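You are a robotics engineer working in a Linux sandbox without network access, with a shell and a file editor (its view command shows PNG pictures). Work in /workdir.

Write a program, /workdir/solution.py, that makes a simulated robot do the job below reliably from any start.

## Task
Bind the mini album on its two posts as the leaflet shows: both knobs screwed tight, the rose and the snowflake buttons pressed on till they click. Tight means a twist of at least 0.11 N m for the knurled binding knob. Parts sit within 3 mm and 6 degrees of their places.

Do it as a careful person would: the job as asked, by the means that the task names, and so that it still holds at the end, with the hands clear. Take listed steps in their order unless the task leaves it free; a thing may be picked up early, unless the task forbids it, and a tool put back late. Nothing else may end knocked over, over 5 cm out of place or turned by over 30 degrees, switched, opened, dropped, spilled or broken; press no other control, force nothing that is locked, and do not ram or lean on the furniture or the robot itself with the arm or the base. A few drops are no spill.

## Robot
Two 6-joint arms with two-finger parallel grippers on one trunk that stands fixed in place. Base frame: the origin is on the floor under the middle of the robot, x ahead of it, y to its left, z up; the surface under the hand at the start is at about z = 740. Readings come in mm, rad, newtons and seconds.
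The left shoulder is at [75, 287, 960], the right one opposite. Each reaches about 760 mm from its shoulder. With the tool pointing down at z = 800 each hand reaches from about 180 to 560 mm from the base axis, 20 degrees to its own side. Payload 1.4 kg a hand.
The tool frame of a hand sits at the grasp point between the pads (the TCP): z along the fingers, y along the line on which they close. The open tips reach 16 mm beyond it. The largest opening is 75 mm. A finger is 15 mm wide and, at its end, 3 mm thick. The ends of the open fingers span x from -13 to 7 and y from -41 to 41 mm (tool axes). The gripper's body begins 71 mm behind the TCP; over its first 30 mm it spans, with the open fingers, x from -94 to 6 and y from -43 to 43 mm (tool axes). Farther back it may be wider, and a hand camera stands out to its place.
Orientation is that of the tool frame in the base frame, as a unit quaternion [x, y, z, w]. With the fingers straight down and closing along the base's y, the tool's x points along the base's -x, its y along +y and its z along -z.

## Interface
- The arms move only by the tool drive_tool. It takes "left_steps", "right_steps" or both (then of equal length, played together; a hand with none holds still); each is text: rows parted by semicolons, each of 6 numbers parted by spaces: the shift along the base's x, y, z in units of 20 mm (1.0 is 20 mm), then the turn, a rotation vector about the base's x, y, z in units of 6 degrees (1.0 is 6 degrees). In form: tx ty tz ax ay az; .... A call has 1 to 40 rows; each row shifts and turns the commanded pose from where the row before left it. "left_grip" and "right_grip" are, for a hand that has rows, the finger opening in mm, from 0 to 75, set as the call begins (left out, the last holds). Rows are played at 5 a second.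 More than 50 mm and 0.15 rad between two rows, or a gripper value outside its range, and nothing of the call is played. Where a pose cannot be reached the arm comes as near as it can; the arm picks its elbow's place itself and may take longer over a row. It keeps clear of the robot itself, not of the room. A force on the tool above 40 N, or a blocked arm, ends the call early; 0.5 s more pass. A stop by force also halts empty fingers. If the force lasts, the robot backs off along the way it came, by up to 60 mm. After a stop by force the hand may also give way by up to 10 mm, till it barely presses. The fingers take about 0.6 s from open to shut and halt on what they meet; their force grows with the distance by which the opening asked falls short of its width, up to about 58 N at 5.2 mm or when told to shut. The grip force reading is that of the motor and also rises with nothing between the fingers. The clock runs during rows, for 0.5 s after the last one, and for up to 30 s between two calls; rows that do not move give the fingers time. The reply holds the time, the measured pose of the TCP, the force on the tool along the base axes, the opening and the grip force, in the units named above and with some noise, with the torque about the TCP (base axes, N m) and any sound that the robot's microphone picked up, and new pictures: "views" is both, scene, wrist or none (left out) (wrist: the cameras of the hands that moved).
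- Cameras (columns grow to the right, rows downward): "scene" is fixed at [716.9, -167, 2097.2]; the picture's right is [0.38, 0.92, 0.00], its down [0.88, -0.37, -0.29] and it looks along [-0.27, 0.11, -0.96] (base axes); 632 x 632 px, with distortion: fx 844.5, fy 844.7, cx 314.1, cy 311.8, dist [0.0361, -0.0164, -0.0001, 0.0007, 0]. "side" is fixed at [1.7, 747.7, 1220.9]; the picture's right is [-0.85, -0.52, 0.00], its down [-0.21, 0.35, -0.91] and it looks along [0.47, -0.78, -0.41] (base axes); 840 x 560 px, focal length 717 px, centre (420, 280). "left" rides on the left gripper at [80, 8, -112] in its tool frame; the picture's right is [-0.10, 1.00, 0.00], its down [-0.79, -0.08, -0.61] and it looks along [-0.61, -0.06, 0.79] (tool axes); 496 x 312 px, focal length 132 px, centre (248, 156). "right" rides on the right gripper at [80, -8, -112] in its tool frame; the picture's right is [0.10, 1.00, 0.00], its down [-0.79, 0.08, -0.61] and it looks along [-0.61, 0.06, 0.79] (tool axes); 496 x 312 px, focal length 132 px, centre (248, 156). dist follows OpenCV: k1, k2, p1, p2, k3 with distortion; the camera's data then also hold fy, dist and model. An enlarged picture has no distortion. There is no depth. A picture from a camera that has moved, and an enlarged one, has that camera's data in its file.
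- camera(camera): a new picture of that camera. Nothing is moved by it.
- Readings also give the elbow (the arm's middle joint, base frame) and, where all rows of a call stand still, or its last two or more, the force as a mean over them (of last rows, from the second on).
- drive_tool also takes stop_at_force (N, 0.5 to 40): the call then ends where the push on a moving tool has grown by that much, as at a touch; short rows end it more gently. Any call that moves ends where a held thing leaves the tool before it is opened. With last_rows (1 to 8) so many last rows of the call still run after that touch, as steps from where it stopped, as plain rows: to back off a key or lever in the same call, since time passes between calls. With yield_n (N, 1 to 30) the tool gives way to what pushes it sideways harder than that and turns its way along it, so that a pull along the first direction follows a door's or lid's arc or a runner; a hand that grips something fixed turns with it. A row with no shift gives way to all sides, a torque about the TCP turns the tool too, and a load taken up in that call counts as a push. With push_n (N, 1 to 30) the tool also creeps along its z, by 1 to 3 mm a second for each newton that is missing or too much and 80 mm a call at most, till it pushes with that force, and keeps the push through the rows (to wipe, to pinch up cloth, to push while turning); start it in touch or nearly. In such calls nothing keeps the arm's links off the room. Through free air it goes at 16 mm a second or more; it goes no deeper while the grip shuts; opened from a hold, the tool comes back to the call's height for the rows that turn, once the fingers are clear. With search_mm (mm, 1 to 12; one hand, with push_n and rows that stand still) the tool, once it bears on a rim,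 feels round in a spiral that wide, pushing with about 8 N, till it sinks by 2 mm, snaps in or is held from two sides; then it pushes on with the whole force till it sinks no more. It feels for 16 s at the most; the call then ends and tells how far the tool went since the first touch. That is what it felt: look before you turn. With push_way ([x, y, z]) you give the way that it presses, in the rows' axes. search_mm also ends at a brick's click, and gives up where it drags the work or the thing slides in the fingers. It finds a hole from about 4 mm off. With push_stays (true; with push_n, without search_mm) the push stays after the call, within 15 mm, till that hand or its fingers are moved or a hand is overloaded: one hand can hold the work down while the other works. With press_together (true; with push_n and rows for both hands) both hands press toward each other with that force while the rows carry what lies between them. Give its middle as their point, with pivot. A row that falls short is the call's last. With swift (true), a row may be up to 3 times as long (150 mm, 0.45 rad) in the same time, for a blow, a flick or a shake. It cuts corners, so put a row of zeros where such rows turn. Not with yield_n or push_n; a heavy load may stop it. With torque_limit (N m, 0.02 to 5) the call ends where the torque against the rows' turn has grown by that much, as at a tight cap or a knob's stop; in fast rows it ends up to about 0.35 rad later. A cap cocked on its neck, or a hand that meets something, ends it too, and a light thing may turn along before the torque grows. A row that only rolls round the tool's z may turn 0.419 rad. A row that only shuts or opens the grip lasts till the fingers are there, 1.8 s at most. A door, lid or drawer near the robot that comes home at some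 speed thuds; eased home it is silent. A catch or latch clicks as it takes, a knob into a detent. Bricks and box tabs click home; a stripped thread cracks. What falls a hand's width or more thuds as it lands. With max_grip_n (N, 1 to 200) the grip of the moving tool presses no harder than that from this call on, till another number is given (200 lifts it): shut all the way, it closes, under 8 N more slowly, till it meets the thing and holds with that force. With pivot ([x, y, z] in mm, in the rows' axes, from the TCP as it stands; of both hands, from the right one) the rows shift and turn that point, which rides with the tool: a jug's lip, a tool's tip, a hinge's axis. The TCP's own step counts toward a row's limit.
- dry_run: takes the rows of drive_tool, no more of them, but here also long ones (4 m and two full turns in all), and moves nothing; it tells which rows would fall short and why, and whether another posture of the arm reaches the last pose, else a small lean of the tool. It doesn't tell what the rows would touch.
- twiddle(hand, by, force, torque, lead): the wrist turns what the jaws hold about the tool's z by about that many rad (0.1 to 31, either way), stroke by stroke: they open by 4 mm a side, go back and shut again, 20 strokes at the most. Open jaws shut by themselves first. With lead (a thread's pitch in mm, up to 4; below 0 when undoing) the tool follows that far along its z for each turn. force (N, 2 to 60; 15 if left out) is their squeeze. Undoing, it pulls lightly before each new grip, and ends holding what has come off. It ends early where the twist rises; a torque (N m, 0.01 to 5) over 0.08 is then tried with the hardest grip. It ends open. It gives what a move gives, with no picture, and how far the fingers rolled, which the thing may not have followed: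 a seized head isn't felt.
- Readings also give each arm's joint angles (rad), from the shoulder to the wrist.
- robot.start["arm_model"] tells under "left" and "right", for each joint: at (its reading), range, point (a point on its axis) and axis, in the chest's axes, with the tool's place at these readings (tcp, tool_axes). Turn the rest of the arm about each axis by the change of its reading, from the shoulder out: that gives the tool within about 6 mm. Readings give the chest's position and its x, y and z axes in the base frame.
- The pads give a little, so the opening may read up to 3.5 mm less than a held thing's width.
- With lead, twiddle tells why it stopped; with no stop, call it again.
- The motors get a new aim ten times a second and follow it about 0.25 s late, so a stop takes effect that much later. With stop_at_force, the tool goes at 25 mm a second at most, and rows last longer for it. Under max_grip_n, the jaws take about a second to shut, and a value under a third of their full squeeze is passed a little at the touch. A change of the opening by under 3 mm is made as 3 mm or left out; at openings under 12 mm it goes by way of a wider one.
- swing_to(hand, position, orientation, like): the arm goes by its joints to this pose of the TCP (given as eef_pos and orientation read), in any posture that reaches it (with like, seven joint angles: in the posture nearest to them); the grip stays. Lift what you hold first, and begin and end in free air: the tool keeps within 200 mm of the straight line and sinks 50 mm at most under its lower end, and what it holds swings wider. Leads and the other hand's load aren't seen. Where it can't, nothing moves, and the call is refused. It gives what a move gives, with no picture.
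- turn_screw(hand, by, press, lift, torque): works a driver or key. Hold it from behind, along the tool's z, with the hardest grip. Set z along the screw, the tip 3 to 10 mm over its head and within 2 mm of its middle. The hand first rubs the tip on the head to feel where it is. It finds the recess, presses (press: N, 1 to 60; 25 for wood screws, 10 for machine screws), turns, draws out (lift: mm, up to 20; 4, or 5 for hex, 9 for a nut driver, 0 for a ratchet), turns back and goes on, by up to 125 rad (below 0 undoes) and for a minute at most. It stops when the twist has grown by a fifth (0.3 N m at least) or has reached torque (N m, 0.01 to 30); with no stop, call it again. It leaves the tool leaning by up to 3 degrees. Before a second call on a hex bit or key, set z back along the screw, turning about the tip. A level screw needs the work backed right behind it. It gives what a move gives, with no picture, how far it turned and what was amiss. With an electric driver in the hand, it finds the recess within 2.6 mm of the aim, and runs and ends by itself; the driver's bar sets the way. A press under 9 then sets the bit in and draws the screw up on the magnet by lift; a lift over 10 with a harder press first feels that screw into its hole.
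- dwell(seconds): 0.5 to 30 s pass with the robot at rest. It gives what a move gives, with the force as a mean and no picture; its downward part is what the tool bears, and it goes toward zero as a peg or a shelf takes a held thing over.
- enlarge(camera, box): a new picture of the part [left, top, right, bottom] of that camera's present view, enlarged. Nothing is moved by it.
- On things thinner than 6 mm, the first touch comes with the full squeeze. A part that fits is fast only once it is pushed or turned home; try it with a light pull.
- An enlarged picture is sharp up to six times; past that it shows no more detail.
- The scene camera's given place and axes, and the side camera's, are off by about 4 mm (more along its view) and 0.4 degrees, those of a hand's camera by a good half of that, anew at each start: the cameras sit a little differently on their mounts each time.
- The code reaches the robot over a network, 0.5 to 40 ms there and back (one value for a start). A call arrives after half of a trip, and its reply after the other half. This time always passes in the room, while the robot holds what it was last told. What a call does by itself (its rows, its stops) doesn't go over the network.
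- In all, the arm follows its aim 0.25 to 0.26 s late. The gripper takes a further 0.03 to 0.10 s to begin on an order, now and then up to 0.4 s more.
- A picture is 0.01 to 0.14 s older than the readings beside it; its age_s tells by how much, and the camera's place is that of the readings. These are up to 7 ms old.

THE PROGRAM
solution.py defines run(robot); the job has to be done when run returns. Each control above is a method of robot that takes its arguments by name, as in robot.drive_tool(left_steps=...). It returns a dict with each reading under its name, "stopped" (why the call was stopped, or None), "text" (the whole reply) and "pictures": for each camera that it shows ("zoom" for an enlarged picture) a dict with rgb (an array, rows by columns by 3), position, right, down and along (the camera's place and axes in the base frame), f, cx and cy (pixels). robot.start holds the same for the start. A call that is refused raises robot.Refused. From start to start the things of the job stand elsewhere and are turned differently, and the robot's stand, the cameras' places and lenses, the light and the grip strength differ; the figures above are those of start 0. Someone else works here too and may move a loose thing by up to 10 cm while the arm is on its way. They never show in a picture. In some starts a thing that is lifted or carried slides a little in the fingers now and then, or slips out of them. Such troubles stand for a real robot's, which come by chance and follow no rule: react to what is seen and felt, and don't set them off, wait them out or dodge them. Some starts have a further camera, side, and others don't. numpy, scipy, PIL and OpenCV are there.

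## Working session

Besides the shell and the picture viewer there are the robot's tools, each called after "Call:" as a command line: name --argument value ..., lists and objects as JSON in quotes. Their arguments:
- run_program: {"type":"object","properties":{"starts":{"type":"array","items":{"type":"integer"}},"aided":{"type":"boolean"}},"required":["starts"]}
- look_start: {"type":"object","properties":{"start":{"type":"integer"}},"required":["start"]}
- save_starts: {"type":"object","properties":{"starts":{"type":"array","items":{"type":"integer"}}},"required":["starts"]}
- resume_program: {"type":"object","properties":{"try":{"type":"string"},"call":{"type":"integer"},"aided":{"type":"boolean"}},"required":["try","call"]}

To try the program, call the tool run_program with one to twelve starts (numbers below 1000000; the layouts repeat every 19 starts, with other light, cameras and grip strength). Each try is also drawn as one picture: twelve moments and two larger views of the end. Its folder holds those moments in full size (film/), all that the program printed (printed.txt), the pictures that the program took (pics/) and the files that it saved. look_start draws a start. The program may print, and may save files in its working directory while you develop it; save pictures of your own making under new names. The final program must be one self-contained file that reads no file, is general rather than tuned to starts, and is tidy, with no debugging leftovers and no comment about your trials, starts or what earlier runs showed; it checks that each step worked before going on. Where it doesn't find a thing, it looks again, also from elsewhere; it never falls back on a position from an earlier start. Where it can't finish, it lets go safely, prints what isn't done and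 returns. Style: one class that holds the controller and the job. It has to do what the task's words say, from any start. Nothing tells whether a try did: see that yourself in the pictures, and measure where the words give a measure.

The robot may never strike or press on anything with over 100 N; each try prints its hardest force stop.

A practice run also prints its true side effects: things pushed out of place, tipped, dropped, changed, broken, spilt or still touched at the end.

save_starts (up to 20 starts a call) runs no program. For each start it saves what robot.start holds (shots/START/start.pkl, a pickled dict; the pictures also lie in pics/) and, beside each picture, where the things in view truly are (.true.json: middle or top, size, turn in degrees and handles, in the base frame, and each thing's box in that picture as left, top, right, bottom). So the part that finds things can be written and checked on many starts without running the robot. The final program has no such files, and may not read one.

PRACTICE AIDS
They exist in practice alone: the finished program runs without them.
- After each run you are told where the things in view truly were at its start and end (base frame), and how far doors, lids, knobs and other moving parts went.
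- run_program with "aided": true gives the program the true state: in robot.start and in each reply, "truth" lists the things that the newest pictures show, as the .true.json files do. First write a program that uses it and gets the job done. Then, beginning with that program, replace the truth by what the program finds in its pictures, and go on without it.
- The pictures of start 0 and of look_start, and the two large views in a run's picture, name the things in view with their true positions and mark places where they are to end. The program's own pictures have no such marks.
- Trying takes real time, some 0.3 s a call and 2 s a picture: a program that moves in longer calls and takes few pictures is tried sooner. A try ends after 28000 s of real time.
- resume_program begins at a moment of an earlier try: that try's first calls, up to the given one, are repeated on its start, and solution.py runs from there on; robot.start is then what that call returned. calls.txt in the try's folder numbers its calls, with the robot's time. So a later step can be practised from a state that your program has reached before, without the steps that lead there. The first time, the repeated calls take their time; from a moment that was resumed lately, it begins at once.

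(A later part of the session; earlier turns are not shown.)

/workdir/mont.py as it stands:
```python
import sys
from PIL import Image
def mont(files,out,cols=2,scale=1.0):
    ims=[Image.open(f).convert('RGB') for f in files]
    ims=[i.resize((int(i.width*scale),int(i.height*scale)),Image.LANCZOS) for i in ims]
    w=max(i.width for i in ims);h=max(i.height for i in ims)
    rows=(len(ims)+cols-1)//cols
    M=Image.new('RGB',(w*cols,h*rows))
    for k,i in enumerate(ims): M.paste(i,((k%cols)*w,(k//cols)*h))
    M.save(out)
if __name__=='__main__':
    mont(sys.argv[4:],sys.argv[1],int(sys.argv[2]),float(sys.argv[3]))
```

```bash
cd /workdir && sed -n 830,1240p solution.py
```

```text
            command, back = q + self.lead(arm, q, way) + trim * moving, way * (2 * arm.lag[:, 1] + .014)
            self.send(arm, [command - back * share for share in (1, 1, .6, .3, .12, .04, 0, 0)])
            arm.play[moving], arm.way = way[moving], way * 1.0
            count += moving
            trim += np.clip(q - arm.q, -.008, .008) * moving / (count + 1.5)
        return size(self.swing_onto(arm, point, goal, [1])[1][:2])

    def dip(self, arm, point, goal, depth):
        """Lowers the shoulder alone, towards `depth` under the goal; gives the height reached over the goal."""
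        start, end = arm.q, self.swing_onto(arm, point, raised(goal, -depth), [1])[0]
        arm.way = np.eye(6)[1]
        steps = [start + (end - start) * share for share in (.3, .65, 1, 1)]
        self.send(arm, [q + self.lead(arm, q, arm.way) for q in steps])
        return (self.tool(arm) @ point)[2, 3] - goal[2, 3]

    # ------------------------------------------------------------ looking with a hand camera

    def zoom(self, arm, points, margin=8):
        """Enlarged picture of the hand camera around points given in its frame."""
        uv = pixels(arm.picture, np.asarray(points))
        full = np.array(arm.picture['rgb'].shape[1::-1])
        half = full / 2 * np.clip(((np.ptp(uv, axis=0) + 2 * margin) / full).max(), 1 / 6, 1)
        middle = np.clip((uv.min(0) + uv.max(0)) / 2, half, full - half)
        box = [int(round(v)) for v in (*(middle - half), *(middle + half))]
        return self.robot.enlarge(camera=arm.name, box=box)['pictures']['zoom']

    def twice(self, look, *what):
        """A picture taken while a joint still slips misleads, so a look that fails is repeated at rest."""
        if look(*what):
            return True
        self.note(self.robot.dwell(seconds=.5))
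        return look(*what)

    def spot(self, look, arm, part, *how):
        """Looks at a part. If it isn't there, that place is trusted less in the next survey."""
        if not self.twice(look, arm, part, *how):
            self.missed.append(part)
            raise Lost

    def camera(self, arm):
        return self.tool(arm) @ arm.mount

    def finger_solids(self, arm):
        width = float(self.read(arm, 'width'))
        return [put(inv(arm.mount), (piece + (0, width / 2, 0)) * (1, side, 1)) for piece in FINGER for side in (1, -1)]

    def age_calibration(self, arm):
        """The local rest of the calibration holds only near the place where it was seen."""
        here = self.linkage(arm, arm.q)[0]
        way = gap(here, here if arm.looked_from is None else arm.looked_from)
        keep = np.r_[np.ones(30), [np.exp(-(3 + size(way[:3]) + 200 * size(way[3:])) / 80)] * 6]
        arm.hidden *= keep
        arm.doubt = arm.doubt * np.outer(keep, keep) + np.diag((1 - keep ** 2) * DOUBT ** 2)
        arm.looked_from = here

    def sight_jacobian(self, arm, seen):
        """World pose of a thing seen at `seen`, and how the hidden errors move it in its own axes."""
        T, _, H = self.true_tool(arm, arm.q, arm.play)
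        world = T @ arm.mount @ seen
        carry = np.eye(6)
        carry[:3, 3:] = -skew(world[:3, 3] - T[:3, 3])
        return world, np.kron(np.eye(2), world[:3, :3].T) @ carry @ H

    def calibrate(self, arm, fit, known, free=()):
        """Corrects the hidden errors by a thing seen whose pose is known, but for the `free` components."""
        noise = np.linalg.inv(fit.info + 1e-6 * np.eye(6)) + np.diag([.1] * 3 + [.0008] * 3) ** 2
        used = [i for i in range(6) if i not in free]
        before = arm.hidden.copy()
        for _ in range(3):
            world, H = self.sight_jacobian(arm, fit.T)
            target = lying(*world[:2, 3], known[2, 3], heading(world)) if free else known
            H = H[used]
            gain = arm.doubt @ H.T @ np.linalg.inv(H @ arm.doubt @ H.T + noise[np.ix_(used, used)])
            arm.hidden = before + gain @ (untwist(inv(world) @ target)[used] + H @ (arm.hidden - before))
        arm.doubt = arm.doubt - gain @ H @ arm.doubt

    def centre_fingers(self, arm):
        """Finds the open fingertips in the hand camera, which tells how the camera truly sits."""
        T, width = inv(arm.mount), float(self.read(arm, 'width'))
        pic = self.zoom(arm, put(T, block(-10, 5, -width / 2 - 8, width / 2 + 8, -15, 18)), 3)
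        fit = best_fit(pic, finger_model(width), T, [(x, y, 0) for x in (-3, 0, 3) for y in (-3, 0, 3)],
                       prior=np.diag([1e-3] * 3 + [1e6] * 3), reaches=(12, 8, 5, 3, 2))
        if fit.share > .75:
            arm.mount = inv(fit.T)
        return fit.share > .75

    def obstacles(self, arm):
        """What hides things from the hand camera: the fingers, what they hold, and the stack on the jig."""
        solids = self.finger_solids(arm)
        if arm.held is not None:
            solids += [put(inv(arm.mount) @ arm.held, solid) for solid in arm.part.solids]
        return solids

    def look_at_jig(self, arm, lost=False):
        """Corrects the arm's calibration by a look at the jig."""
        self.age_calibration(arm)
        model, T = jig_model(self.stack), inv(self.camera(arm)) @ self.jig
        pic = self.zoom(arm, put(T, block(-50, 50, -80, 80, 0, 0)), 25 if lost else 6)
        stack = [put(T, block(-29, 29, -55, 55, 2.5, self.stack + 4))] * (self.stack > 3)
        hidden = shade(pic, self.obstacles(arm) + stack)
        leans = ((0, 0), (.09, 0), (-.09, 0), (0, .09), (0, -.09)) if lost else ((0, 0),)
        guesses = [inv(arm.mount) @ turn(x, y) @ arm.mount @ T @ frame((0, 0, z))
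                   for x, y in leans for z in ((0, -8, 8) if lost else (0, -4, 4))]
        span, yaws = (40, np.arange(-3, 4) * .05) if lost else (10, (-.02, 0, .02))
        found = [search_edges(pic, model, guess, 2, span, yaws, 2 if lost else 1, hidden) for guess in guesses]
        starts = [T] + [pose for _, pose in sorted(found, key=lambda item: -item[0])[:3]]
        fit = max((fit_edges(pic, model, start, hidden=hidden, reaches=(8, 5, 3, 2, 2)) for start in starts),
                  key=lambda fit: fit.score)
        seen = fit.score > 30 and fit.share > (.6 if fit.score > 45 else .7)
        if seen:
            self.calibrate(arm, fit, self.jig)
        return seen

    def lean_for(self, arm, place, alpha, heights=(0,), bend=.7):
        """The least lean, forward or else sideways too, with which the hand gets to these heights over a place."""
        options = []
        for more, beta in product((0, .15, .3), np.radians(np.arange(0, 50, 2))):
            G = grip_pose(arm.side, alpha + more, beta)
            options.append((self.elbow(arm, *[raised(place, h) @ G for h in heights]), G))
            if options[-1][0] > bend:
                break
        return max(options, key=lambda option: option[0])[1]

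    def calibrate_on_jig(self, arm):
        centred, seen = False, 0
        for x, y, z, alpha, yaw in CALIBRATION_VIEWS * 2:
            place = self.jig @ lying(x, y * arm.side, z, np.radians(yaw) * arm.side)
            with suppress(Blocked):
                self.glide(arm, place @ self.lean_for(arm, place, np.radians(alpha)), grip=75)
            centred = centred or self.centre_fingers(arm)
            seen += self.twice(self.look_at_jig, arm, seen < 3)
            if seen == len(CALIBRATION_VIEWS):
                break
        with suppress(Blocked):
            self.rest(arm)
        if seen < 3:
            raise Stuck(f'the {arm.name} hand camera does not find the jig')

    def look_at_sheet(self, arm, part, span):
        """Finds a sheet within `span` of where it is thought to be: on a rack, on the table or aslant."""
        self.age_calibration(arm)
        model, T = sheet_model(part.kind), inv(self.camera(arm)) @ part.pose
        pic = self.zoom(arm, put(T, np.vstack(part.solids)), 3 + span * .7)
        hidden, fits = shade(pic, self.finger_solids(arm)), []
        for z, x, y in SLANTS if span > 10 else SLANTS[:1]:
            start = search_edges(pic, model, T @ frame((0, 0, z)) @ turn(x, y), 2.5, span, np.arange(-4, 5) * .03,
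                                 hidden=hidden)[1]
            fits.append(best_fit(pic, model, start, [(0, y, 0) for y in (-2.5, 0, 2.5)], hidden=hidden,
                                 prior=np.diag([.01] * 3 + [1000] * 2 + [10])))
            if fits[-1].share > .85:
                break
        fit = max(fits, key=lambda fit: fit.score)
        if fit.share < .6:
            return False
        seen = self.camera(arm) @ fit.T
        level = TABLE if seen[2, 3] < (TABLE + RAILS) / 2 else RAILS
        if abs(seen[2, 3] - level) < 5 and tilt(seen) < .04 and (part.floor < RAILS or level == TABLE):
            self.calibrate(arm, fit, frame((0, 0, level)), (0, 1, 5))
            seen = self.camera(arm) @ fit.T
            part.pose, part.floor = lying(*seen[:2, 3], level, heading(seen)), min(part.floor, level)
        else:
            part.pose, part.floor = seen, seen[2, 3]
        return True

    def look_at_held(self, arm, afresh=False):
        """Finds how the held sheet sits in the fingers. Its distance is told well only against the bare table."""
        model, T = sheet_model(arm.part.kind), inv(arm.mount) @ arm.held
        pic = self.zoom(arm, put(T, np.vstack(arm.part.solids)), 6)
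        hidden, prior = shade(pic, self.finger_solids(arm)), np.diag([.01] * 3 + [100, 100, 100])
        sight = inv(T)[:3, 3] / size(T[:3, 3])
        prior[:3, :3] += np.outer(sight, sight) * (.5 if afresh else 100)
        if arm.part.kind == 'spacer':
            prior[4, 4] = 1e6
        starts = [T @ frame((0, y, z)) for y, z in ((0, 0), (-2, 2), (2, -2), (-2, -2), (2, 2), (0, 5), (0, -5))]
        starts += [T @ turn(x, y) for x, y in ((.08, 0), (-.08, 0), (0, -.15), (0, -.3)) if prior[4, 4] < 1e3 or not y]
        fits = [fit_edges(pic, model, start, prior, hidden=hidden, mean=T) for start in starts]
        fit = max(fits, key=lambda fit: fit.score + 2 * (fit is fits[0]))
        if fit.share > (.6 if fit.score > 55 else .7):
            arm.held = arm.mount @ fit.T

    def hover(self, arm, part, height, grip):
        """Travels to where the hand camera sees a part well."""
        place = lying(*part.pose[:3, 3], heading(part.pose))
        view = raised(place, height) @ self.lean_for(arm, place, .3, [height])
        self.travel(arm, view, grip=grip)

    def travel(self, arm, target, **options):
        """Goes over the posts' height and keeps in front of the leaflet, which stands behind the jig."""
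        first, last = [raised(T, max(0, CLEAR - put(T, FINGER_CORNER)[2])) for T in (self.tool(arm), target)]
        corners, lane = [first, last], self.jig[0, 3] + 60
        if abs(first[1, 3] - last[1, 3]) > 60:
            corners[1:1] = [frame((min(0, lane - T[0, 3]), 0, 0)) @ T for T in (first, last) if T[0, 3] > lane]
        return self.glide(arm, *corners, target, **options)

    def rest(self, arm):
        target = frame((300, 290 * arm.side, 900)) @ grip_pose(arm.side, .26)
        if size((target - self.tool(arm))[:3, 3]) > 40:
            self.travel(arm, target, speed=300)

    def make_way(self, arm, place):
        """Takes the other hand out of this one's way to a place."""
        other = self.right if arm is self.left else self.left
        if arm.side * place[1, 3] < -110:
            self.stand_aside(other, ASIDE[0])
        elif other.side * self.tool(other)[1, 3] < 450:
            self.rest(other)

    def settle(self, arm, target, tolerance=1.5, **options):
        """Goes to a pose nearby, and corrects until the tool is over it."""
        aim = target
        for _ in range(4):
            self.glide(arm, aim, speed=60, **options)
            miss = gap(self.tool(arm), target)
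            if size(miss[:2]) < tolerance:
                break
            aim = frame(miss[:3] / 2) @ aim

    def holds(self, arm, width, tolerance=8):
        return abs(self.read(arm, 'width') + 1.1 - width) < tolerance

    def check_hold(self, arm, width):
        if not self.holds(arm, width):
            raise self.loss(arm, arm.part.kind)

    def loss(self, arm, kind):
        """The loss of a part from the hand. A round one may lie on the album, where no survey would find it."""
        x, y, _ = put(inv(self.jig @ COVER) @ self.tool(arm), (0, 0, 12))
        if kind in ROUND and abs(x) < 35 and abs(y) < 65:
            return Lost(new_part(kind, self.jig @ COVER @ frame((x, y, 2.4))))
        return Lost()

    def camera_clear(self, arm, tool):
        """Whether the hand camera stays above the album and whatever stands beside the work."""
        camera = (tool @ arm.mount)[:3, 3]
        over_jig = (np.abs(put(inv(self.jig), camera)[:2]) < (65, 90)).all()
        return camera[2] > (830 if over_jig else 820 if abs(camera[1]) > 300 else 795)

    def setbacks(self, arm, alpha):
        """A cost for trying again what hasn't worked at this step."""
        return self.tried.count(arm.name) + 2 * self.tried.count((arm.name, alpha))

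    # ------------------------------------------------------------ pages, spacers and cover

    def plan_sheet_grip(self, arm, part, onto=None):
        """The most upright grip that reaches the sheet, and the posts or another place, with the elbow well bent."""
        best, options = None, []
        for alpha, beta in product((20, 25, 30, 35), (0, 3, 6, 8, 12, 16, 20, 24)):
            grip = sheet_grip(part, arm.side, np.radians(alpha), np.radians(beta), 0 if onto else self.stack)
            if grip:
                grip.alpha = alpha
                grip.cost = ((alpha - 20) / 8) ** 2 + beta / 4 + 2 * grip.by_pad + self.setbacks(arm, alpha)
                options.append(grip)
        over = onto.pose if onto else self.jig @ frame(POSTS.mean(0) + (-HOLES[part.kind], 0, 8))
        for grip in sorted(options, key=lambda grip: grip.cost):
            taking = part.pose @ grip.pose
            if best and grip.cost > best.cost or not self.camera_clear(arm, taking):
                continue
            bends = self.elbow(arm, taking, raised(taking, 20)), self.elbow(arm, over @ grip.pose)
            grip.cost += 50 * max(0, .8 - bends[0]) ** 2 + 50 * max(0, (.8 if onto else 1.15) - bends[1]) ** 2
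            if min(bends) > .45 and (not best or grip.cost < best.cost):
                best = grip
        return best

    def plan_fetch(self, part):
        """The arm and the grip for a sheet, and the place to move it to first if no grip reaches the posts."""
        arms = sorted((self.left, self.right), key=lambda arm: -arm.side * (part.pose - self.jig)[1, 3])
        plans = []
        for arm in arms:
            grip = self.plan_sheet_grip(arm, part)
            plans += [(arm, grip, None)] * bool(grip)
            if grip and grip.cost < 7:
                break
        if plans:
            return min(plans, key=lambda plan: plan[1].cost)
        for place in self.vacant_places(part):
            if any(self.plan_sheet_grip(arm, place) for arm in arms):
                for arm in arms:
                    grip = self.plan_sheet_grip(arm, part, place)
                    if grip:
                        return arm, grip, place
        raise Stuck(f'the {part.kind} sheet is out of reach')

    def vacant_places(self, part):
        """The empty places on the racks that suit a sheet, with those nearest to the jig first."""
        places = [new_part(part.kind, place.pose, place.floor) for place in self.racks
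                  if (place.kind == 'spacer') == (part.kind == 'spacer')
                  and all(size((place.pose - other.pose)[:2, 3]) > 35 for other in self.loose if other is not part)]
        return sorted(places, key=lambda place: size((place.pose - self.jig)[:2, 3]))

    def take_sheet(self, arm, part, grip):
        """Picks a sheet up; False if it lies otherwise than the grip was planned for, or the grip went wrong."""
        planned = part.pose
        self.hover(arm, part, 55, grip.width + 14)
        self.spot(self.look_at_sheet, arm, part, 24)
        if abs((part.pose - planned)[2, 3]) > 2 or abs(tilt(part.pose) - tilt(planned)) > .04:
            return False
        self.glide(arm, part.pose @ grip.approach @ grip.pose)
        self.spot(self.look_at_sheet, arm, part, 6)
        self.settle(arm, part.pose @ grip.approach @ grip.pose, 2)
        target, trim = part.pose @ grip.pose, np.array([0, 0, -grip.press])
        for _ in range(4):
            self.glide(arm, frame(trim) @ target, speed=60, free=False)
            miss = (self.tool(arm) - target)[:3, 3]
            if miss[2] < 1.5 + grip.press / 2 and abs(miss[0]) < 3:
                break
            trim = np.clip(trim - .8 * miss * (.6, 0, miss[2] > 0), -9, 9)
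        if miss[2] < 2.5 + grip.press / 2:
            self.hold_still(arm, 3, grip=0, max_grip_n=32)
        if not self.holds(arm, grip.width, 2):
            self.let_go(arm, 35)
            return False
        held = inv(self.tool(arm)) @ part.pose
        arm.part, arm.held = part, frame((0, inv(grip.pose)[1, 3] - held[1, 3], 0)) @ held
        self.glide(arm, raised(self.tool(arm), 30), speed=100)
        self.check_hold(arm, grip.width)
        self.look_at_held(arm, afresh=True)
        return True

    def set_down(self, arm, place):
        """Puts what the hand holds down at a place."""
        part = arm.part
        self.travel(arm, raised(place.pose, 20) @ inv(arm.held))
        self.glide(arm, raised(place.pose, -1) @ inv(arm.held), speed=60, free=False)
        self.let_go(arm, 35)
        part.pose, part.floor = place.pose, place.floor

    def thread_sheet(self, arm, grip):
        """Puts the held sheet's holes over the posts and takes it down as far as it goes."""
        holes, depth = frame((HOLES[arm.part.kind], 0, 0)), POSTS[0, 2] - grip.release
        tips = self.jig @ frame(POSTS.mean(0))

        def over(height, x=0):
            return frame((x, 0, height)) @ tips @ inv(arm.held @ holes)

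        def height():
            return (self.tool(arm) @ arm.held @ holes - tips)[2, 3]

        self.travel(arm, over(16))
        for shift in TRIALS:
            self.check_hold(arm, grip.width)
            self.look_at_held(arm)
            self.glide(arm, over(7), speed=60)
            if not self.twice(self.look_at_jig, arm):
                self.look_at_jig(arm, lost=True)
            goal = frame((*shift, 0)) @ tips
            if self.aim(arm, arm.held @ holes, goal, spread=36) > 4:
                break
            z = self.dip(arm, arm.held @ holes, goal, 6)
            if z < -2 and self.holds(arm, grip.width):
                for level, x in ((-11, -2), (-17, 1), (-depth, 0)):
                    self.glide(arm, over(max(level, -depth), x), speed=40, free=False)
                    if height() > level + 5.5 or level <= -depth:
                        break
                if height() < (-4 if depth < 12 else -5.5):
                    return True
            self.glide(arm, over(14), speed=60, free=False)
        self.glide(arm, over(30), speed=60, free=False)
        return False

    def let_go(self, arm, rise):
        """Takes the load off the arm, opens the fingers and lifts the hand."""
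        here = self.tool(arm)
        self.unload(arm)
        self.hold_still(arm, 2, grip=self.read(arm, 'width') + 11)
        arm.held = arm.part = None
        self.glide(arm, raised(here, rise), speed=100, free=False)

    def press_down(self, arm, thickness):
        """Pushes the top sheet down the posts with the shut fingertips, as it may hang where the thread ends."""
        middle, tip = self.jig @ frame((23, 0, 0)), frame(FINGER_CORNER)
        lean = self.lean_for(arm, middle, .4, (self.stack, 55), 1.1)[:3, :3]
        passed = (self.stack + LEDGE) / 2 + thickness - 1

        def over(height, shift=(0, 0)):
            return middle @ frame((*shift, height), lean) @ inv(tip)

        def height():
            return (self.tool(arm) @ tip - middle)[2, 3]

        self.glide(arm, over(54), speed=100, grip=0)
        for shift in np.array([(-3, 0), (0, 3), (0, -3), (2, 0)] * 3):
            self.settle(arm, over(50), grip=0)
            for drag in (shift, -shift / 2):
                self.glide(arm, over(LEDGE + thickness - 8, drag), speed=40, free=False)
                if height() < LEDGE + thickness - 4.5:
                    self.glide(arm, over(self.stack + thickness - 3), speed=60, free=False)
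                if height() < passed:
                    self.glide(arm, over(60), speed=100, free=False)
                    return True
            if thickness > 3:  # under the fingers a spacer takes the posts along, so it is nudged from both sides
                self.glide(arm, over(50, (-2.5, 0)), speed=60, free=False)
                self.settle(arm, over(48, (-2.5, 0)), grip=30)
                for level, x in ((0, -2.5), (0, -11), (0, 6), (0, -11), (0, -2.5), (20, -2.5)):
                    self.glide(arm, over(max(self.stack + 6, LEDGE - 5) + level, (x, 0)), speed=25, free=False)
        self.glide(arm, over(60), speed=100, free=False)
        return thickness + self.stack > LEDGE - 2

    def bind_sheet(self, kind):
        """One attempt at putting the next sheet of this kind onto the posts."""
        part = max(self.located(kind), key=lambda part: part.pose[0, 3])
        arm, grip, place = self.plan_fetch(part)
        self.tried += [arm.name, (arm.name, grip.alpha)]
        self.make_way(arm, part.pose)
        if not self.take_sheet(arm, part, grip):
            return False
        if place or not self.thread_sheet(arm, grip):
            self.check_hold(arm, grip.width)
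            self.set_down(arm, place or part)
            return False
        self.let_go(arm, max(10, self.jig[2, 3] + 62 - self.tool(arm)[2, 3]))
        thickness = 4 if kind == 'spacer' else 2.3
```

```bash
cd /workdir && sed -n 1240,1675p solution.py
```

```text
        thickness = 4 if kind == 'spacer' else 2.3
        if not self.press_down(arm, thickness):
            raise Stuck(f'the {kind} sheet hangs on the posts')
        self.stack += thickness
        self.loose = [other for other in self.loose if other is not part]
        return True

    # ------------------------------------------------------------ knobs, buttons and rose

    def surroundings(self, skip):
        """Boxes around the jig, the album, the racks and the round parts."""
        boxes = [(self.jig, block(-50, 50, -80, 80, -12, 3)), (self.jig, block(-29, 31, -57, 57, 0, self.stack))]
        boxes += [(self.jig, block(x - 3, x + 3, y - 3, y + 3, 0, z)) for x, y, z in POSTS]
        for place in self.racks:
            x, y = (23, 42) if place.kind == 'spacer' else (43, 38)
            boxes.append((place.pose, block(-x, x, -y, y, -12, 0)))
        return boxes + [(part.pose, part.solids[0]) for part in self.loose + self.fitted if part is not skip]

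    def crowding(self, arm, tool, width, boxes):
        """A cost for coming near these boxes with the hand or its camera, and for what blocks the camera's view."""
        pieces = [(1 - share) * piece[:4] + share * piece[4:] for piece in FINGER for share in (0, .5, 1)]
        finger = np.vstack(pieces) + (0, width / 2, 0)
        camera, aim = (tool @ arm.mount)[:3, 3], put(tool, (0, 0, 10))
        points = np.vstack([put(tool, np.vstack([finger, finger * (1, -1, 1)])), camera, np.linspace(camera, aim, 20)])
        gaps = np.min([distance(points, *box) for box in boxes], 0)
        hand, lens, sight = gaps[:-21].min(), gaps[-21] - 20, gaps[-20:]
        leaflet = distance(put(inv(self.jig), points[:-20]), *LEAFLET)
        return (max(0, 7 - hand) ** 2 / 2 + max(0, 15 - lens) ** 2 / 6 + 3 * (sight < np.linspace(10, 1, 20)).sum()
                + np.clip(15 - leaflet, 0, 30).mean() + max(0, abs(camera[1]) - max(390, abs(aim[1]))) / 5)

    def facing(self, arm, place, psi):
        """The place, turned so that its x leads away from the shoulder but for the angle psi."""
        x, y, _ = place[:3, 3] - arm.points[0]
        return lying(*place[:3, 3], np.arctan2(y, x) + psi)

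    def best_facing(self, arm, part, place, alpha, bend, opening):
        """The cost and the angle of the best side from which to take or put a round part."""
        boxes, best = self.surroundings(part), (np.inf, 0)
        for psi in np.radians(sorted(range(-90, 91, 15), key=abs)):
            if psi ** 2 < best[0]:
                tool = self.facing(arm, place, psi) @ round_grip(arm.side, alpha)
                cost = psi ** 2 + self.crowding(arm, tool, 2 * ROUND[part.kind][0] + opening, boxes)
                elbow = self.elbow(arm, tool, raised(tool, 30)) if cost < best[0] else 0
                if elbow > .45:
                    best = min(best, (cost + 50 * max(0, bend - elbow) ** 2, psi))
        return best

    def plan_carry(self, part, start, end, bend):
        """The arm, its lean and its angles for carrying a round part upright between two places."""
        best = SimpleNamespace(cost=np.inf)
        for alpha, arm in product(np.radians([20, 25, 15, 30, 35, 40, 45, 50]), (self.right, self.left)):
            cost = ((alpha - .35) / .17) ** 2 + self.setbacks(arm, alpha)
            if cost < best.cost:
                taking = self.best_facing(arm, part, start, alpha, .8, 16)
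                if cost + taking[0] < best.cost:
                    putting = self.best_facing(arm, part, end, alpha, bend, 8)
                    plan = SimpleNamespace(cost=cost + taking[0] + putting[0], arm=arm, alpha=alpha, psi=taking[1],
                                           end=self.facing(arm, end, putting[1]))
                    best = min(best, plan, key=lambda plan: plan.cost)
        return best

    def plan_relay(self, part, end, cost):
        """A plan for first moving the part to the roomiest place in front of the jig, if that eases the rest."""
        spots = np.array([put(self.jig, (x, y, -12)) for x in range(-150, -89, 15) for y in range(-150, 91, 15)])
        room = np.min([distance(spots, *box) for box in self.surroundings(part)], 0)
        spot = frame(spots[np.argmax(np.minimum(room, 45) - np.abs(spots[:, 1]) / 20)])
        if self.plan_carry(part, spot, end, 1.15).cost + 2 < cost:
            relay = self.plan_carry(part, raised(part.pose, 8 * on_album(part)), spot, .8)
            return relay if relay.cost < cost + 1 else None
        return None

    def fitted_solids(self, arm):
        return [put(inv(self.camera(arm)) @ part.pose, part.solids[0]) for part in self.fitted]

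    def look_at_round(self, arm, part, span, doubt):
        """Finds a round part within `span` of where it is thought to stand, at a height known to `doubt`."""
        to_camera = inv(self.camera(arm))
        T = to_camera @ part.pose
        pic = self.zoom(arm, put(T, block(-span - 14, span + 14, -span - 14, span + 14, 0, 14)), 2)
        if on_album(part):  # there it may lean on a stud
            solids, firmness = self.fitted_solids(arm), (.1, 10, 10)
        else:
            solids = [put(to_camera @ self.jig, block(-29, 31, -57, 57, 0, self.stack + 12))]
            firmness = (doubt ** -2, 1e7, 1e7)
        hidden = shade(pic, self.finger_solids(arm) + solids)
        contrast, start = find_patch(pic, part, T, span, hidden)
        fit = best_fit(pic, round_model(part.kind), start, product((-4, -2, 0, 2, 4), (0, -3, 3), [0]), hidden=hidden,
                       prior=np.diag([1e-3, 1e-3, *firmness, 1e7]), slack=2)
        seen = fit.share > .6 or part.kind == 'rose' and fit.share > .2 and contrast > .4
        seen = seen and (contrast > .35 or not on_album(part))
        if seen:
            part.pose = lying(*put(self.camera(arm) @ fit.T, (0, 0, 3))[:2], part.pose[2, 3], heading(part.pose))
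        return seen

    def look_at_carried(self, arm):
        """Finds where the held round part sits between the fingers, at the height at which it was gripped."""
        T = inv(arm.mount) @ arm.held
        pic = self.zoom(arm, put(T, arm.part.solids[0]), 4)
        hidden = shade(pic, self.finger_solids(arm))
        fit = best_fit(pic, round_model(arm.part.kind), T, [(x, 0, 0) for x in np.arange(-7.5, 5, 1.5)], hidden=hidden,
                       mean=T, prior=np.diag([1e-3, .1, 30, 1e5, 1e5, 1e7]), reaches=(5, 3, 2, 2), slack=2)
        if fit.share > .5:
            arm.held = arm.mount @ fit.T

    def look_at_cover(self, arm):
        """Where the front cover is seen: it has some play on the posts, and comes up with a part that has caught."""
        T = inv(self.camera(arm)) @ self.jig @ COVER
        pic = self.zoom(arm, put(T, block(-25, 25, -55, 55, 0, 10)), 4)
        hidden = shade(pic, self.obstacles(arm) + self.fitted_solids(arm))
        shifts = [(0, 0, 0), (1.5, 0, 0), (-1.5, 0, 0), (0, 1.5, 0), (0, -1.5, 0), (0, 0, 1.5), (-2, 0, 5)]
        fit = best_fit(pic, top_model(), T, shifts, hidden=hidden, prior=np.diag([.01, .01, .15, 1000, 1000, 100]),
                       reaches=(5, 3, 2, 2))
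        return self.camera(arm) @ (fit.T if fit.share > .65 else T)

    def touch_table(self, arm, target):
        """Lowers the fingertips onto the table; gives how far above the target they are thought to be there.

        Friction may hold a stretched arm short of the table, so it is then let down by a light, steady push.
        """
        for depth in (5, 10, 15):
            self.glide(arm, raised(target, -depth), speed=50, free=False)
            if (self.tool(arm) - target)[2, 3] > 3 - depth:
                break
        for _ in range(4):
            before = self.tool(arm)
            self.unload(arm, 3)
            if (before - self.tool(arm))[2, 3] < .7:
                break
        return (self.tool(arm) - target)[2, 3]

    def take_round(self, plan, part):
        """Picks a round part up with the fingertips level with its foot."""
        arm, grip, width = plan.arm, round_grip(plan.arm.side, plan.alpha), 2 * ROUND[part.kind][0]
        part.pose = self.facing(arm, part.pose, plan.psi)
        self.travel(arm, raised(part.pose, 45) @ grip, grip=width + 16)
        self.spot(self.look_at_round, arm, part, 22, 1.5)
        self.settle(arm, raised(part.pose, 20) @ grip, 3)
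        in_shadow = on_album(part)  # on the dark cover, a part can't be made out under the hand
        if not in_shadow:
            self.spot(self.look_at_round, arm, part, 8, 1.5)
        drift = np.zeros(3)
        for beyond in (2.2, 2.6, 3, 3.4):
            self.settle(arm, frame((0, 0, 7) - drift) @ part.pose @ grip, 2)
            above = self.touch_table(arm, frame(-drift) @ part.pose @ grip)
            drift += (self.tool(arm) - part.pose @ grip)[:3, 3] * (.6, .6, 0)
            touched = new_part(part.kind, raised(part.pose, above))
            if above > 6 or not (in_shadow or self.twice(self.look_at_round, arm, touched, 8, .3)):
                break
            part.pose = raised(touched.pose, -above)
            held = inv(self.tool(arm)) @ touched.pose
            miss = (grip @ held)[:3, 3]
            if -2.2 < miss[0] < beyond and abs(miss[1]) < 4:
                self.hold_still(arm, 3, grip=0, max_grip_n=30)
                if not self.holds(arm, width, 2.5):
                    break
                arm.part, arm.held = part, frame((0, -held[1, 3], 0)) @ held
                self.glide(arm, raised(self.tool(arm), 25), speed=100)
                self.check_hold(arm, width)
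                self.look_at_carried(arm)
                return True
        self.let_go(arm, 35)
        return False

    def seat_tip(self, plan, seat):
        return lying(*put(self.look_at_cover(plan.arm), seat), heading(plan.end))

    def has_caught(self, arm, tip, before):
        """Whether the album has come up with the held part; if so, it is set down again."""
        caught = (tip - before)[2, 3] > 2.5
        if caught:
            self.glide(arm, raised(before, -5) @ inv(arm.held), speed=40, free=False)
        return caught

    def put_on(self, plan, seat, snaps):
        """Sets the held part onto its post or stud, and gives the pose of that tip; None if it won't go on."""
        arm, width = plan.arm, 2 * ROUND[plan.arm.part.kind][0]
        tips = [lying(*put(self.jig @ COVER, seat), heading(plan.end))]
        self.travel(arm, raised(tips[0], 28) @ inv(arm.held))
        self.check_hold(arm, width)
        if not self.twice(self.look_at_jig, arm):
            self.look_at_jig(arm, lost=True)
        self.settle(arm, raised(tips[0], 20) @ inv(arm.held), 4)
        for shift in ROUND_TRIALS:
            self.glide(arm, raised(tips[-1], 7) @ inv(arm.held), speed=60)
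            self.check_hold(arm, width)
            self.look_at_carried(arm)
            tips.append(self.seat_tip(plan, seat))
            if self.has_caught(arm, tips[-1], tips[1]):
                return tips[1]
            goal = tips[-1] @ frame(np.multiply((*shift, 0), .7))
            if self.aim(arm, arm.held, goal, tolerance=.45) > 4:
                break
            z = self.dip(arm, arm.held, goal, 7)
            if (z < -2 or self.snaps > snaps) and self.holds(arm, width):
                return tips[-1]
            # The part has come down on the tip: that tells its height, and with it its place along the line of sight.
            arm.held = arm.held @ frame((0, 0, .9 * (np.clip(z, -.9, .1) - min(z, 4))))
        self.glide(arm, raised(self.tool(arm), 25), speed=60, free=False)
        return None

    def sweep(self, arm, axis, hand, end, step, press=0.0, **options):
        """Turns the hand about an upright axis to the angle `end`, pressing down on the way."""
        start = heading(inv(axis) @ self.tool(arm) @ inv(hand))
        count = int(abs(end - start) / step) + 3
        poses = [raised(axis, -press * (t < 1)) @ turn(z=start + (end - start) * t * (.6 + .4 * t * (3 - 2 * t))) @ hand
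                 for t in np.arange(1, count + 1) / count]
        stopped = self.follow(arm, poses, wait=True, free=not press, **options)
        return stopped, heading(inv(axis) @ self.tool(arm) @ inv(hand)) - start

    def stroke_ends(self, arm, axis, hand):
        """How far the hand can turn about the axis, clockwise and back."""
        ends = []
        for sign in (-1, 1):
            angles = sign * np.radians([60, 50, 40, 30, 20])
            ends.append(next((a for a in angles if self.elbow(arm, axis @ turn(z=a) @ hand) > .85), angles[-1]))
        return ends

    def regain_knob(self, arm, axis, hand, turns):
        """After a stroke that has missed the knob, makes sure that it is on its post and comes down around it again."""
        self.hold_still(arm, 2, grip=36)
        self.glide(arm, raised(self.tool(arm), 20), speed=60, free=False)
        self.start_afresh(arm)
        self.settle(arm, raised(axis, 22) @ hand, 2)
        knob = new_part('knob', raised(axis, 1.2 - PITCH * min(turns, 6)))
        if not self.twice(self.look_at_round, arm, knob, 6, 1.5):
            self.glide(arm, raised(self.tool(arm), 20))
            raise self.loss(arm, 'knob')
        self.glide(arm, axis @ hand, speed=60, free=False)

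    def screw_tight(self, plan, tip):
        """Turns the knob down stroke by stroke until the torque stops it, and tries that once more with less."""
        arm, hand, axis = plan.arm, round_grip(plan.arm.side, plan.alpha), raised(tip, -4.5)
        end, start = self.stroke_ends(arm, axis, hand)
        turns, stops, misses = -self.sweep(arm, axis, hand, end, .125, 4)[1] / (2 * np.pi), 0, 0
        self.unload(arm)
        arm.part = arm.held = None
        while turns < 12 and stops < 2 and misses < 4:
            lower = raised(axis, -.25 * min(turns, 6))
            self.sweep(arm, lower, hand, start, .25, grip=32, swift=True)
            force = dict(max_grip_n=20)
            if turns > 5.2:
                force = dict(max_grip_n=200, torque_limit=TIGHT[bool(stops or misses)])
            stopped, angle = self.sweep(arm, lower, hand, end, .125, 3, grip=0, **force)
            if self.holds(arm, 2 * ROUND['knob'][0], 3):
                stops = stops + 1 if 'torque' in str(stopped) else 0
                turns -= angle / (2 * np.pi)
            else:
                misses += 1
                self.regain_knob(arm, axis, hand, turns)
        self.let_go(arm, 40)
        if not stops:
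            raise Stuck('a knob does not get tight')

    def press_home(self, plan, seat, tip, snaps):
        """Presses the held part straight down, harder and harder, until a snap beyond so many is heard."""
        arm = plan.arm
        commands = self.pressing(arm, arm.held[:3, 3], range(23))
        for force in (7, 12, 17, 22):
            stopped = self.send(arm, commands[[force - 3, force - 1, force, force, force]])
            if stopped or self.snaps > snaps and force > 7:
                break
        self.send(arm, commands[[force // 2, 0, 0]])
        if self.snaps == snaps:
            self.glide(arm, raised(tip, 7) @ inv(arm.held), speed=60, free=False)
            if not self.has_caught(arm, self.seat_tip(plan, seat), tip):
                self.glide(arm, raised(self.tool(arm), 20), speed=60)
                return False
        self.let_go(arm, 40)
        return True

    def fit_round(self, kind, seat):
        """One attempt at fitting a knob, the rose or a button to its seat."""
        end = self.jig @ COVER @ frame(seat) @ frame((0, 0, 4))
        plan, part = min(((self.plan_carry(part, part.pose, end, 1.15), part) for part in self.located(kind)),
                         key=lambda choice: choice[0].cost)
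        relay = plan.cost > 2 and self.plan_relay(part, end, plan.cost)
        plan = relay or plan
        if plan.cost == np.inf:
            raise Stuck(f'the {kind} is out of reach')
        arm = plan.arm
        self.tried += [arm.name, (arm.name, plan.alpha)]
        self.make_way(arm, part.pose)
        if not self.take_round(plan, part):
            return False
        snaps = self.snaps
        tip = None if relay else self.put_on(plan, seat, snaps)
        if tip is not None and kind == 'knob':
            self.screw_tight(plan, tip)
        elif tip is None or not self.press_home(plan, seat, tip, snaps):
            self.check_hold(arm, 2 * ROUND[kind][0])
            self.set_down(arm, new_part(kind, plan.end) if relay else part)
            return False
        part.pose = self.jig @ COVER @ frame((*seat[:2], 2.4))
        self.loose = [other for other in self.loose if other is not part]
        self.fitted.append(part)
        return True

    # ------------------------------------------------------------ looking over the table

    def stand_aside(self, arm, place):
        """Swings the hand out of the scene camera's view of the table."""
        x, y, z, yaw = place
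        here, target = self.tool(arm), lying(x, y * arm.side, z, yaw * arm.side) @ FINGERS_DOWN
        if size((target - here)[:3, 3]) > 40:
            if here[2, 3] < 880:
                self.rest(arm)
            self.glide(arm, raised(self.tool(arm), max(0, 930 - self.tool(arm)[2, 3])), target, speed=300)

    def top_view(self, name, whole, pose, tiles):
        """The table as from straight above at the height of the racks, one cell to the millimetre."""
        x, y = np.meshgrid(np.arange(*AREA[0]), np.arange(*AREA[1]), indexing='ij')
        points = put(inv(pose), np.stack([x, y, 0 * x + RAILS], -1))
        rgb, seen = np.zeros(x.shape + (3,), np.float32), in_picture(whole, pixels(whole, points), 1)
        for rows, cols in product(*[np.array_split(np.arange(n), parts) for n, parts in zip(x.shape, tiles)]):
            tile = np.ix_(rows, cols)
            uv = pixels(whole, points[tile][seen[tile]])
            if len(uv) > 100:
                box = np.clip([uv.min(0) - 8, uv.max(0) + 8], 0, whole['rgb'].shape[1::-1]).astype(int).ravel().tolist()
                pic = self.robot.enlarge(camera=name, box=box)['pictures']['zoom']
                rgb[tile] = sample(pic['rgb'], pixels(pic, points[tile]))
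        return new_view(rgb * seen[..., None], pose[:3, 3])

    def views(self):
        """One top view after another: the scene camera's, with the arms out of its way, and then the hand cameras'."""
        for place in ASIDE:
            for arm in (self.left, self.right):
                with suppress(Blocked):
                    self.stand_aside(arm, place)
            yield self.top_view('scene', self.scene, camera_pose(self.scene), (2, 3))
        for (x, lean), arm in product(OVERVIEWS, (self.right, self.left)):
            with suppress(Blocked):
                self.glide(arm, frame((x, 170 * arm.side, 950)) @ turn(y=-lean) @ FINGERS_DOWN, speed=300, grip=75)
            self.note(self.robot.dwell(seconds=.5))
            yield self.top_view(arm.name, arm.picture, self.camera(arm), (3, 4))

    def lookalike(self, kind, place, eye):
        """Whether a match is a picture on the leaflet, or a part of the album."""
        if self.jig is None:
            return False
        sight = put(inv(self.jig), np.linspace(place[:3, 3], eye, 100))
        on_album = (np.abs(sight[0, :2]) < (50, 80)).all() if kind in ROUND else kind == 'cover' and size(sight[0]) < 20
        return on_album or distance(sight, *LEAFLET).min() < -3

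    def survey(self, kinds, yaws):
        """The places of things of these kinds, from as many views as it takes to be sure of all that are left."""
        found, counts = {kind: [] for kind in kinds}, {kind: max(self.todo.count(kind), 1) for kind in kinds}
        for view in self.views():
            for kind in kinds:
                (least, sure), count = SCORES[kind], counts[kind]
                for score, T in find_round(view, kind, 12) if kind in ROUND else find_flat(view, kind, yaws, 8):
                    if score > least and not self.lookalike(kind, T, view.eye):
                        misses = sum(part.kind == kind and size((part.pose - T)[:2, 3]) < 25 for part in self.missed)
                        found[kind].append((min((score - least) / (sure - least), 3) / 2 ** misses, T))
                found[kind] = best_apart(found[kind], count)
            kinds = [kind for kind in kinds if sum(trust >= 1 for trust, _ in found[kind]) < counts[kind]]
            if not kinds:
                break
        return [(kind, T) for kind, matches in found.items() for _, T in matches]

    def find_jig(self):
        found = self.survey(['jig'], np.radians(np.arange(-12, 13, 1.5)))
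        if not found:
            raise Stuck('the jig is not to be seen')
        self.jig = found[0][1]

    def find_parts(self, kinds, yaws):
        self.loose += [new_part(kind, T) for kind, T in self.survey(kinds, np.radians(yaws))]
        self.note_floors()

    def note_floors(self):
        """A rack has a bar under the near edge of its first sheet; a sheet fallen onto the jig lies on that."""
        sheets = [part for part in self.loose if part.kind not in ROUND]
        for part in sheets:
            nearer = [put(inv(part.pose), other.pose[:3, 3]) for other in sheets if other is not part]
            if distance(part.pose[None, :3, 3], self.jig, block(-50, 50, -80, 80, -20, 60))[0] < 15:
                part.floor = RAILS
            elif part.pose[2, 3] == RAILS and not any(-100 < x < 0 and abs(y) < 30 for x, y, _ in nearer):
                part.floor = TABLE + 4

    def located(self, kind):
        """The loose parts of a kind; they are looked for if none is known."""
        if not any(part.kind == kind for part in self.loose):
            self.find_parts([kind], np.arange(-90, 90, 3))
        parts = [part for part in self.loose if part.kind == kind]
        if not parts:
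            raise Stuck(f'no {kind} is to be seen')
        return parts

    # ------------------------------------------------------------ the job

    def persist(self, step, kind, *where):
        """Repeats a step until it has worked, in other ways after setbacks; a part that is lost is looked for anew."""
        self.tried = []
        for _ in range(12):
            try:
                if step(kind, *where):
                    return self.todo.remove(kind)
            except Blocked as blocked:
                self.tried += [blocked.arm.name] * 5
                self.clear_hands()
                if blocked.arm.part:
                    raise
            except Lost as lost:
                self.loose = [part for part in self.loose if part.kind != kind] + list(lost.args)
                for arm in (self.left, self.right):
                    if arm.part:
                        self.let_go(arm, 35)
        raise Stuck(f'the {kind} would not go into place')

    def clear_hands(self):
        """Puts back whatever is still held, and takes both hands away from the work."""
        for arm in (self.left, self.right):
            with suppress(Blocked, Lost, self.robot.Refused):
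                if arm.part:
                    self.set_down(arm, arm.part)
                if self.tool(arm)[2, 3] < 880:
                    self.rest(arm)

    def run(self):
        try:
            self.find_jig()
            for arm in (self.right, self.left):
                self.calibrate_on_jig(arm)
            self.find_parts(sorted(set(self.todo)), np.arange(-30, 31, 3))
            self.racks = [new_part(part.kind, part.pose, part.floor) for part in self.loose if part.kind not in ROUND]
            for kind in SHEETS:
                self.persist(self.bind_sheet, kind)
            for kind, seat in SEATS:
                self.persist(self.fit_round, kind, seat)
        except (Stuck, self.robot.Refused, np.linalg.LinAlgError) as trouble:
            print(f'Stopped: {trouble}. Not yet fitted: {", ".join(self.todo)}.')
        self.clear_hands()


def run(robot):
    AlbumBinder(robot).run()
```

View /workdir/runs/047_start222/film.png

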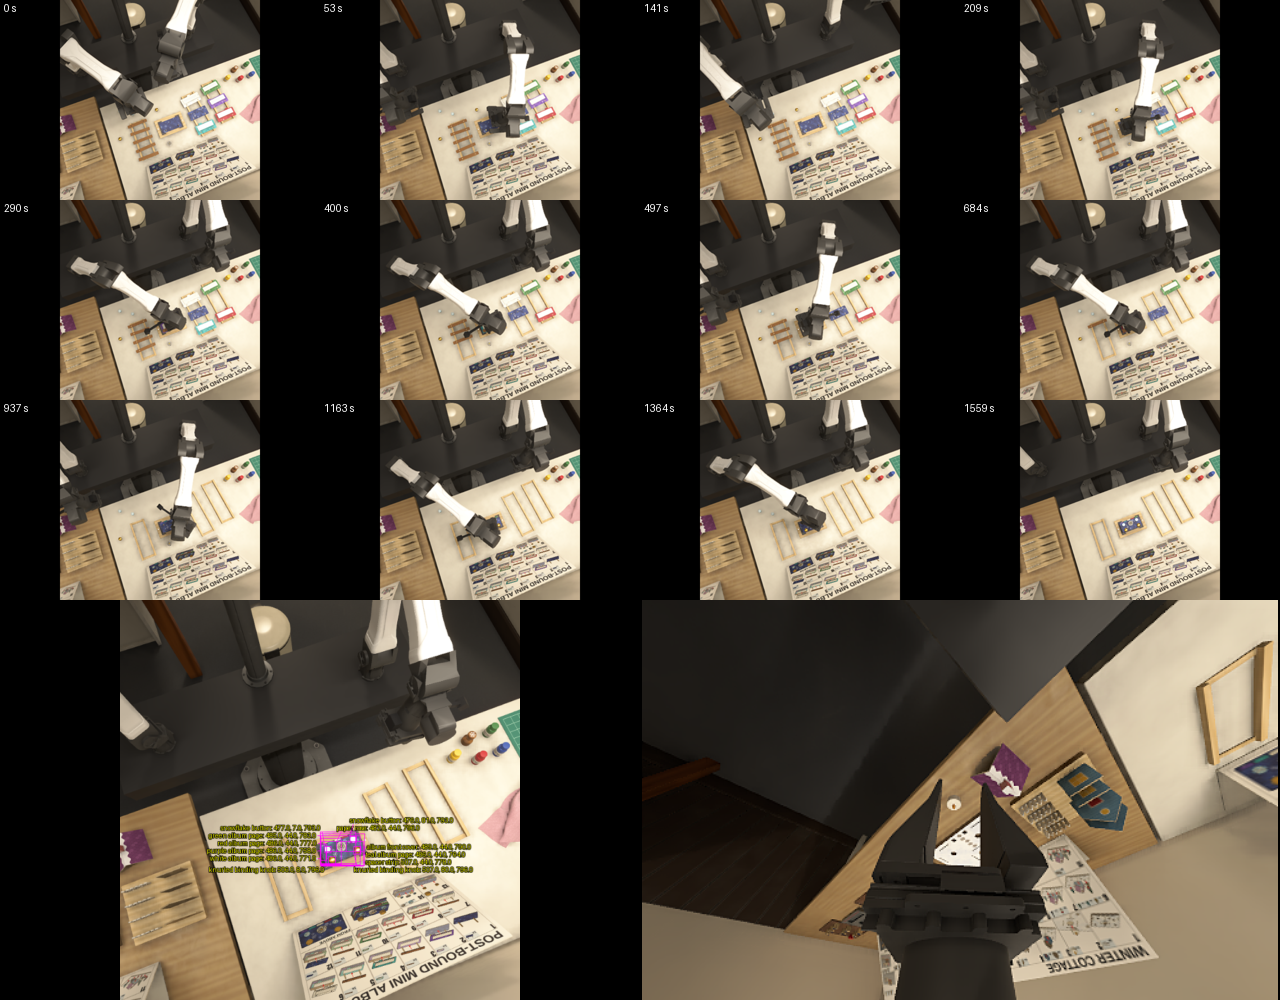

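```bash
cd /workdir && ls runs/047_start222/film; python - <<'E'
import re
for s in (216,217,220,222):
    rows=[l.split() for l in open(f'runs/047_start{s}/calls.txt')]
    print(s, 'dwell at', [(r[0],r[1]) for r in rows if r[3]=='dwell'], 'end', rows[-1][:2])
E
ls runs/047_start216/pics | grep png | sort -n | tr '\n' ' '
```

```text
00_0s.png
01_53s.png
02_141s.png
03_209s.png
04_290s.png
05_400s.png
06_497s.png
07_684s.png
08_937s.png
09_1163s.png
10_1364s.png
11_1559s.png
216 dwell at [] end ['1104', '2150.2']
217 dwell at [('58', '129.0')] end ['774', '1535.4']
220 dwell at [('501', '873.6')] end ['760', '1492.4']
222 dwell at [('58', '142.2')] end ['787', '1558.8']
000_left.png 000_right.png 000_scene.png 000_side.png 004_zoom.png 005_zoom.png 006_zoom.png 007_zoom.png 008_zoom.png 009_zoom.png 012_zoom.png 013_zoom.png 015_zoom.png 018_zoom.png 020_zoom.png 023_zoom.png 027_zoom.png 028_zoom.png 030_zoom.png 033_zoom.png 035_zoom.png 038_zoom.png 044_zoom.png 045_zoom.png 046_zoom.png 047_zoom.png 048_zoom.png 049_zoom.png 052_zoom.png 054_zoom.png 061_zoom.png 064_zoom.png 066_zoom.png 088_zoom.png 091_zoom.png 098_zoom.png 100_zoom.png 102_zoom.png 109_zoom.png 111_zoom.png 131_zoom.png 133_zoom.png 139_zoom.png 141_zoom.png 143_zoom.png 148_zoom.png 150_zoom.png 155_zoom.png 157_zoom.png 164_zoom.png 166_zoom.png 172_zoom.png 174_zoom.png 194_zoom.png 196_zoom.png 203_zoom.png 205_zoom.png 207_zoom.png 225_zoom.png 227_zoom.png 232_zoom.png 234_zoom.png 236_zoom.png 256_zoom.png 258_zoom.png 267_zoom.png 269_zoom.png 271_zoom.png 279_zoom.png 282_zoom.png 288_zoom.png 290_zoom.png 320_zoom.png 322_zoom.png 330_zoom.png 332_zoom.png 334_zoom.png 353_zoom.png 355_zoom.png 361_zoom.png 363_zoom.png 366_zoom.png 385_zoom.png 387_zoom.png 392_zoom.png 394_zoom.png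 396_zoom.png 403_zoom.png 405_zoom.png 430_zoom.png 432_zoom.png 437_zoom.png 439_zoom.png 441_zoom.png 456_zoom.png 458_zoom.png 463_zoom.png 465_zoom.png 467_zoom.png 480_zoom.png 482_zoom.png 488_zoom.png 490_zoom.png 503_zoom.png 505_zoom.png 514_zoom.png 516_zoom.png 522_zoom.png 524_zoom.png 529_zoom.png 531_zoom.png 564_zoom.png 567_zoom.png 573_zoom.png 576_zoom.png 578_zoom.png 581_zoom.png 582_zoom.png 593_zoom.png 594_zoom.png 598_zoom.png 599_zoom.png 607_zoom.png 608_zoom.png 617_zoom.png 618_zoom.png 625_zoom.png 626_zoom.png 634_zoom.png 635_zoom.png 641_zoom.png 642_zoom.png 646_zoom.png 647_zoom.png 652_zoom.png 653_zoom.png 661_zoom.png 662_zoom.png 670_zoom.png 671_zoom.png 690_zoom.png 694_zoom.png 699_zoom.png 702_zoom.png 704_zoom.png 707_zoom.png 708_zoom.png 718_zoom.png 719_zoom.png 723_zoom.png 724_zoom.png 730_zoom.png 731_zoom.png 736_zoom.png 737_zoom.png 747_zoom.png 748_zoom.png 752_zoom.png 753_zoom.png 765_zoom.png 766_zoom.png 773_zoom.png 774_zoom.png 782_zoom.png 783_zoom.png 791_zoom.png 792_zoom.png 798_zoom.png 799_zoom.png 812_zoom.png 814_zoom.png 820_zoom.png 823_zoom.png 825_zoom.png 828_zoom.png 829_zoom.png 835_zoom.png 836_zoom.png 895_zoom.png 898_zoom.png 903_zoom.png 906_zoom.png 908_zoom.png 911_zoom.png 912_zoom.png 972_zoom.png 977_zoom.png 984_zoom.png 987_zoom.png 989_zoom.png 993_zoom.png 994_zoom.png 1013_zoom.png 1015_zoom.png 1019_zoom.png 1023_zoom.png 1026_zoom.png 1028_zoom.png 1031_zoom.png 1032_zoom.png 1044_zoom.png 1045_zoom.png 1054_zoom.png 1055_zoom.png 1063_zoom.png 1064_zoom.png 1073_zoom.png 1074_zoom.png 1084_zoom.png 1085_zoom.png 1101_zoom.png 1104_zoom.png 1111_zoom.png 1119_zoom.png 1126_zoom.png 1130_zoom.png 1133_zoom.png 1135_zoom.png 1138_zoom.png 1139_zoom.png 1149_zoom.png 1150_zoom.png 
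```

```bash
cd /workdir && d=runs/047_start216/pics; python mont.py tmp/m216.png 8 0.28 $(for n in 564 567 573 576 578 581 582 593 594 598 599 607 608 617 618 625 626 634 635 641 642 646 647 652 653 661 662 670 671 690 694 699 702 704 707 708 718 719 723 724 730 731 736 737 747 748 752 753 765 766 773 774 782 783 791 792 798 799 812 814 820 823 825 828 829 835 836 895 898 903 906 908 911 912 972 977 984 987 989 993; do echo $d/${n}_zoom.png; done); python -c "
from PIL import Image; print(Image.open('tmp/m216.png').size)"
```

```text
(1104, 870)
```

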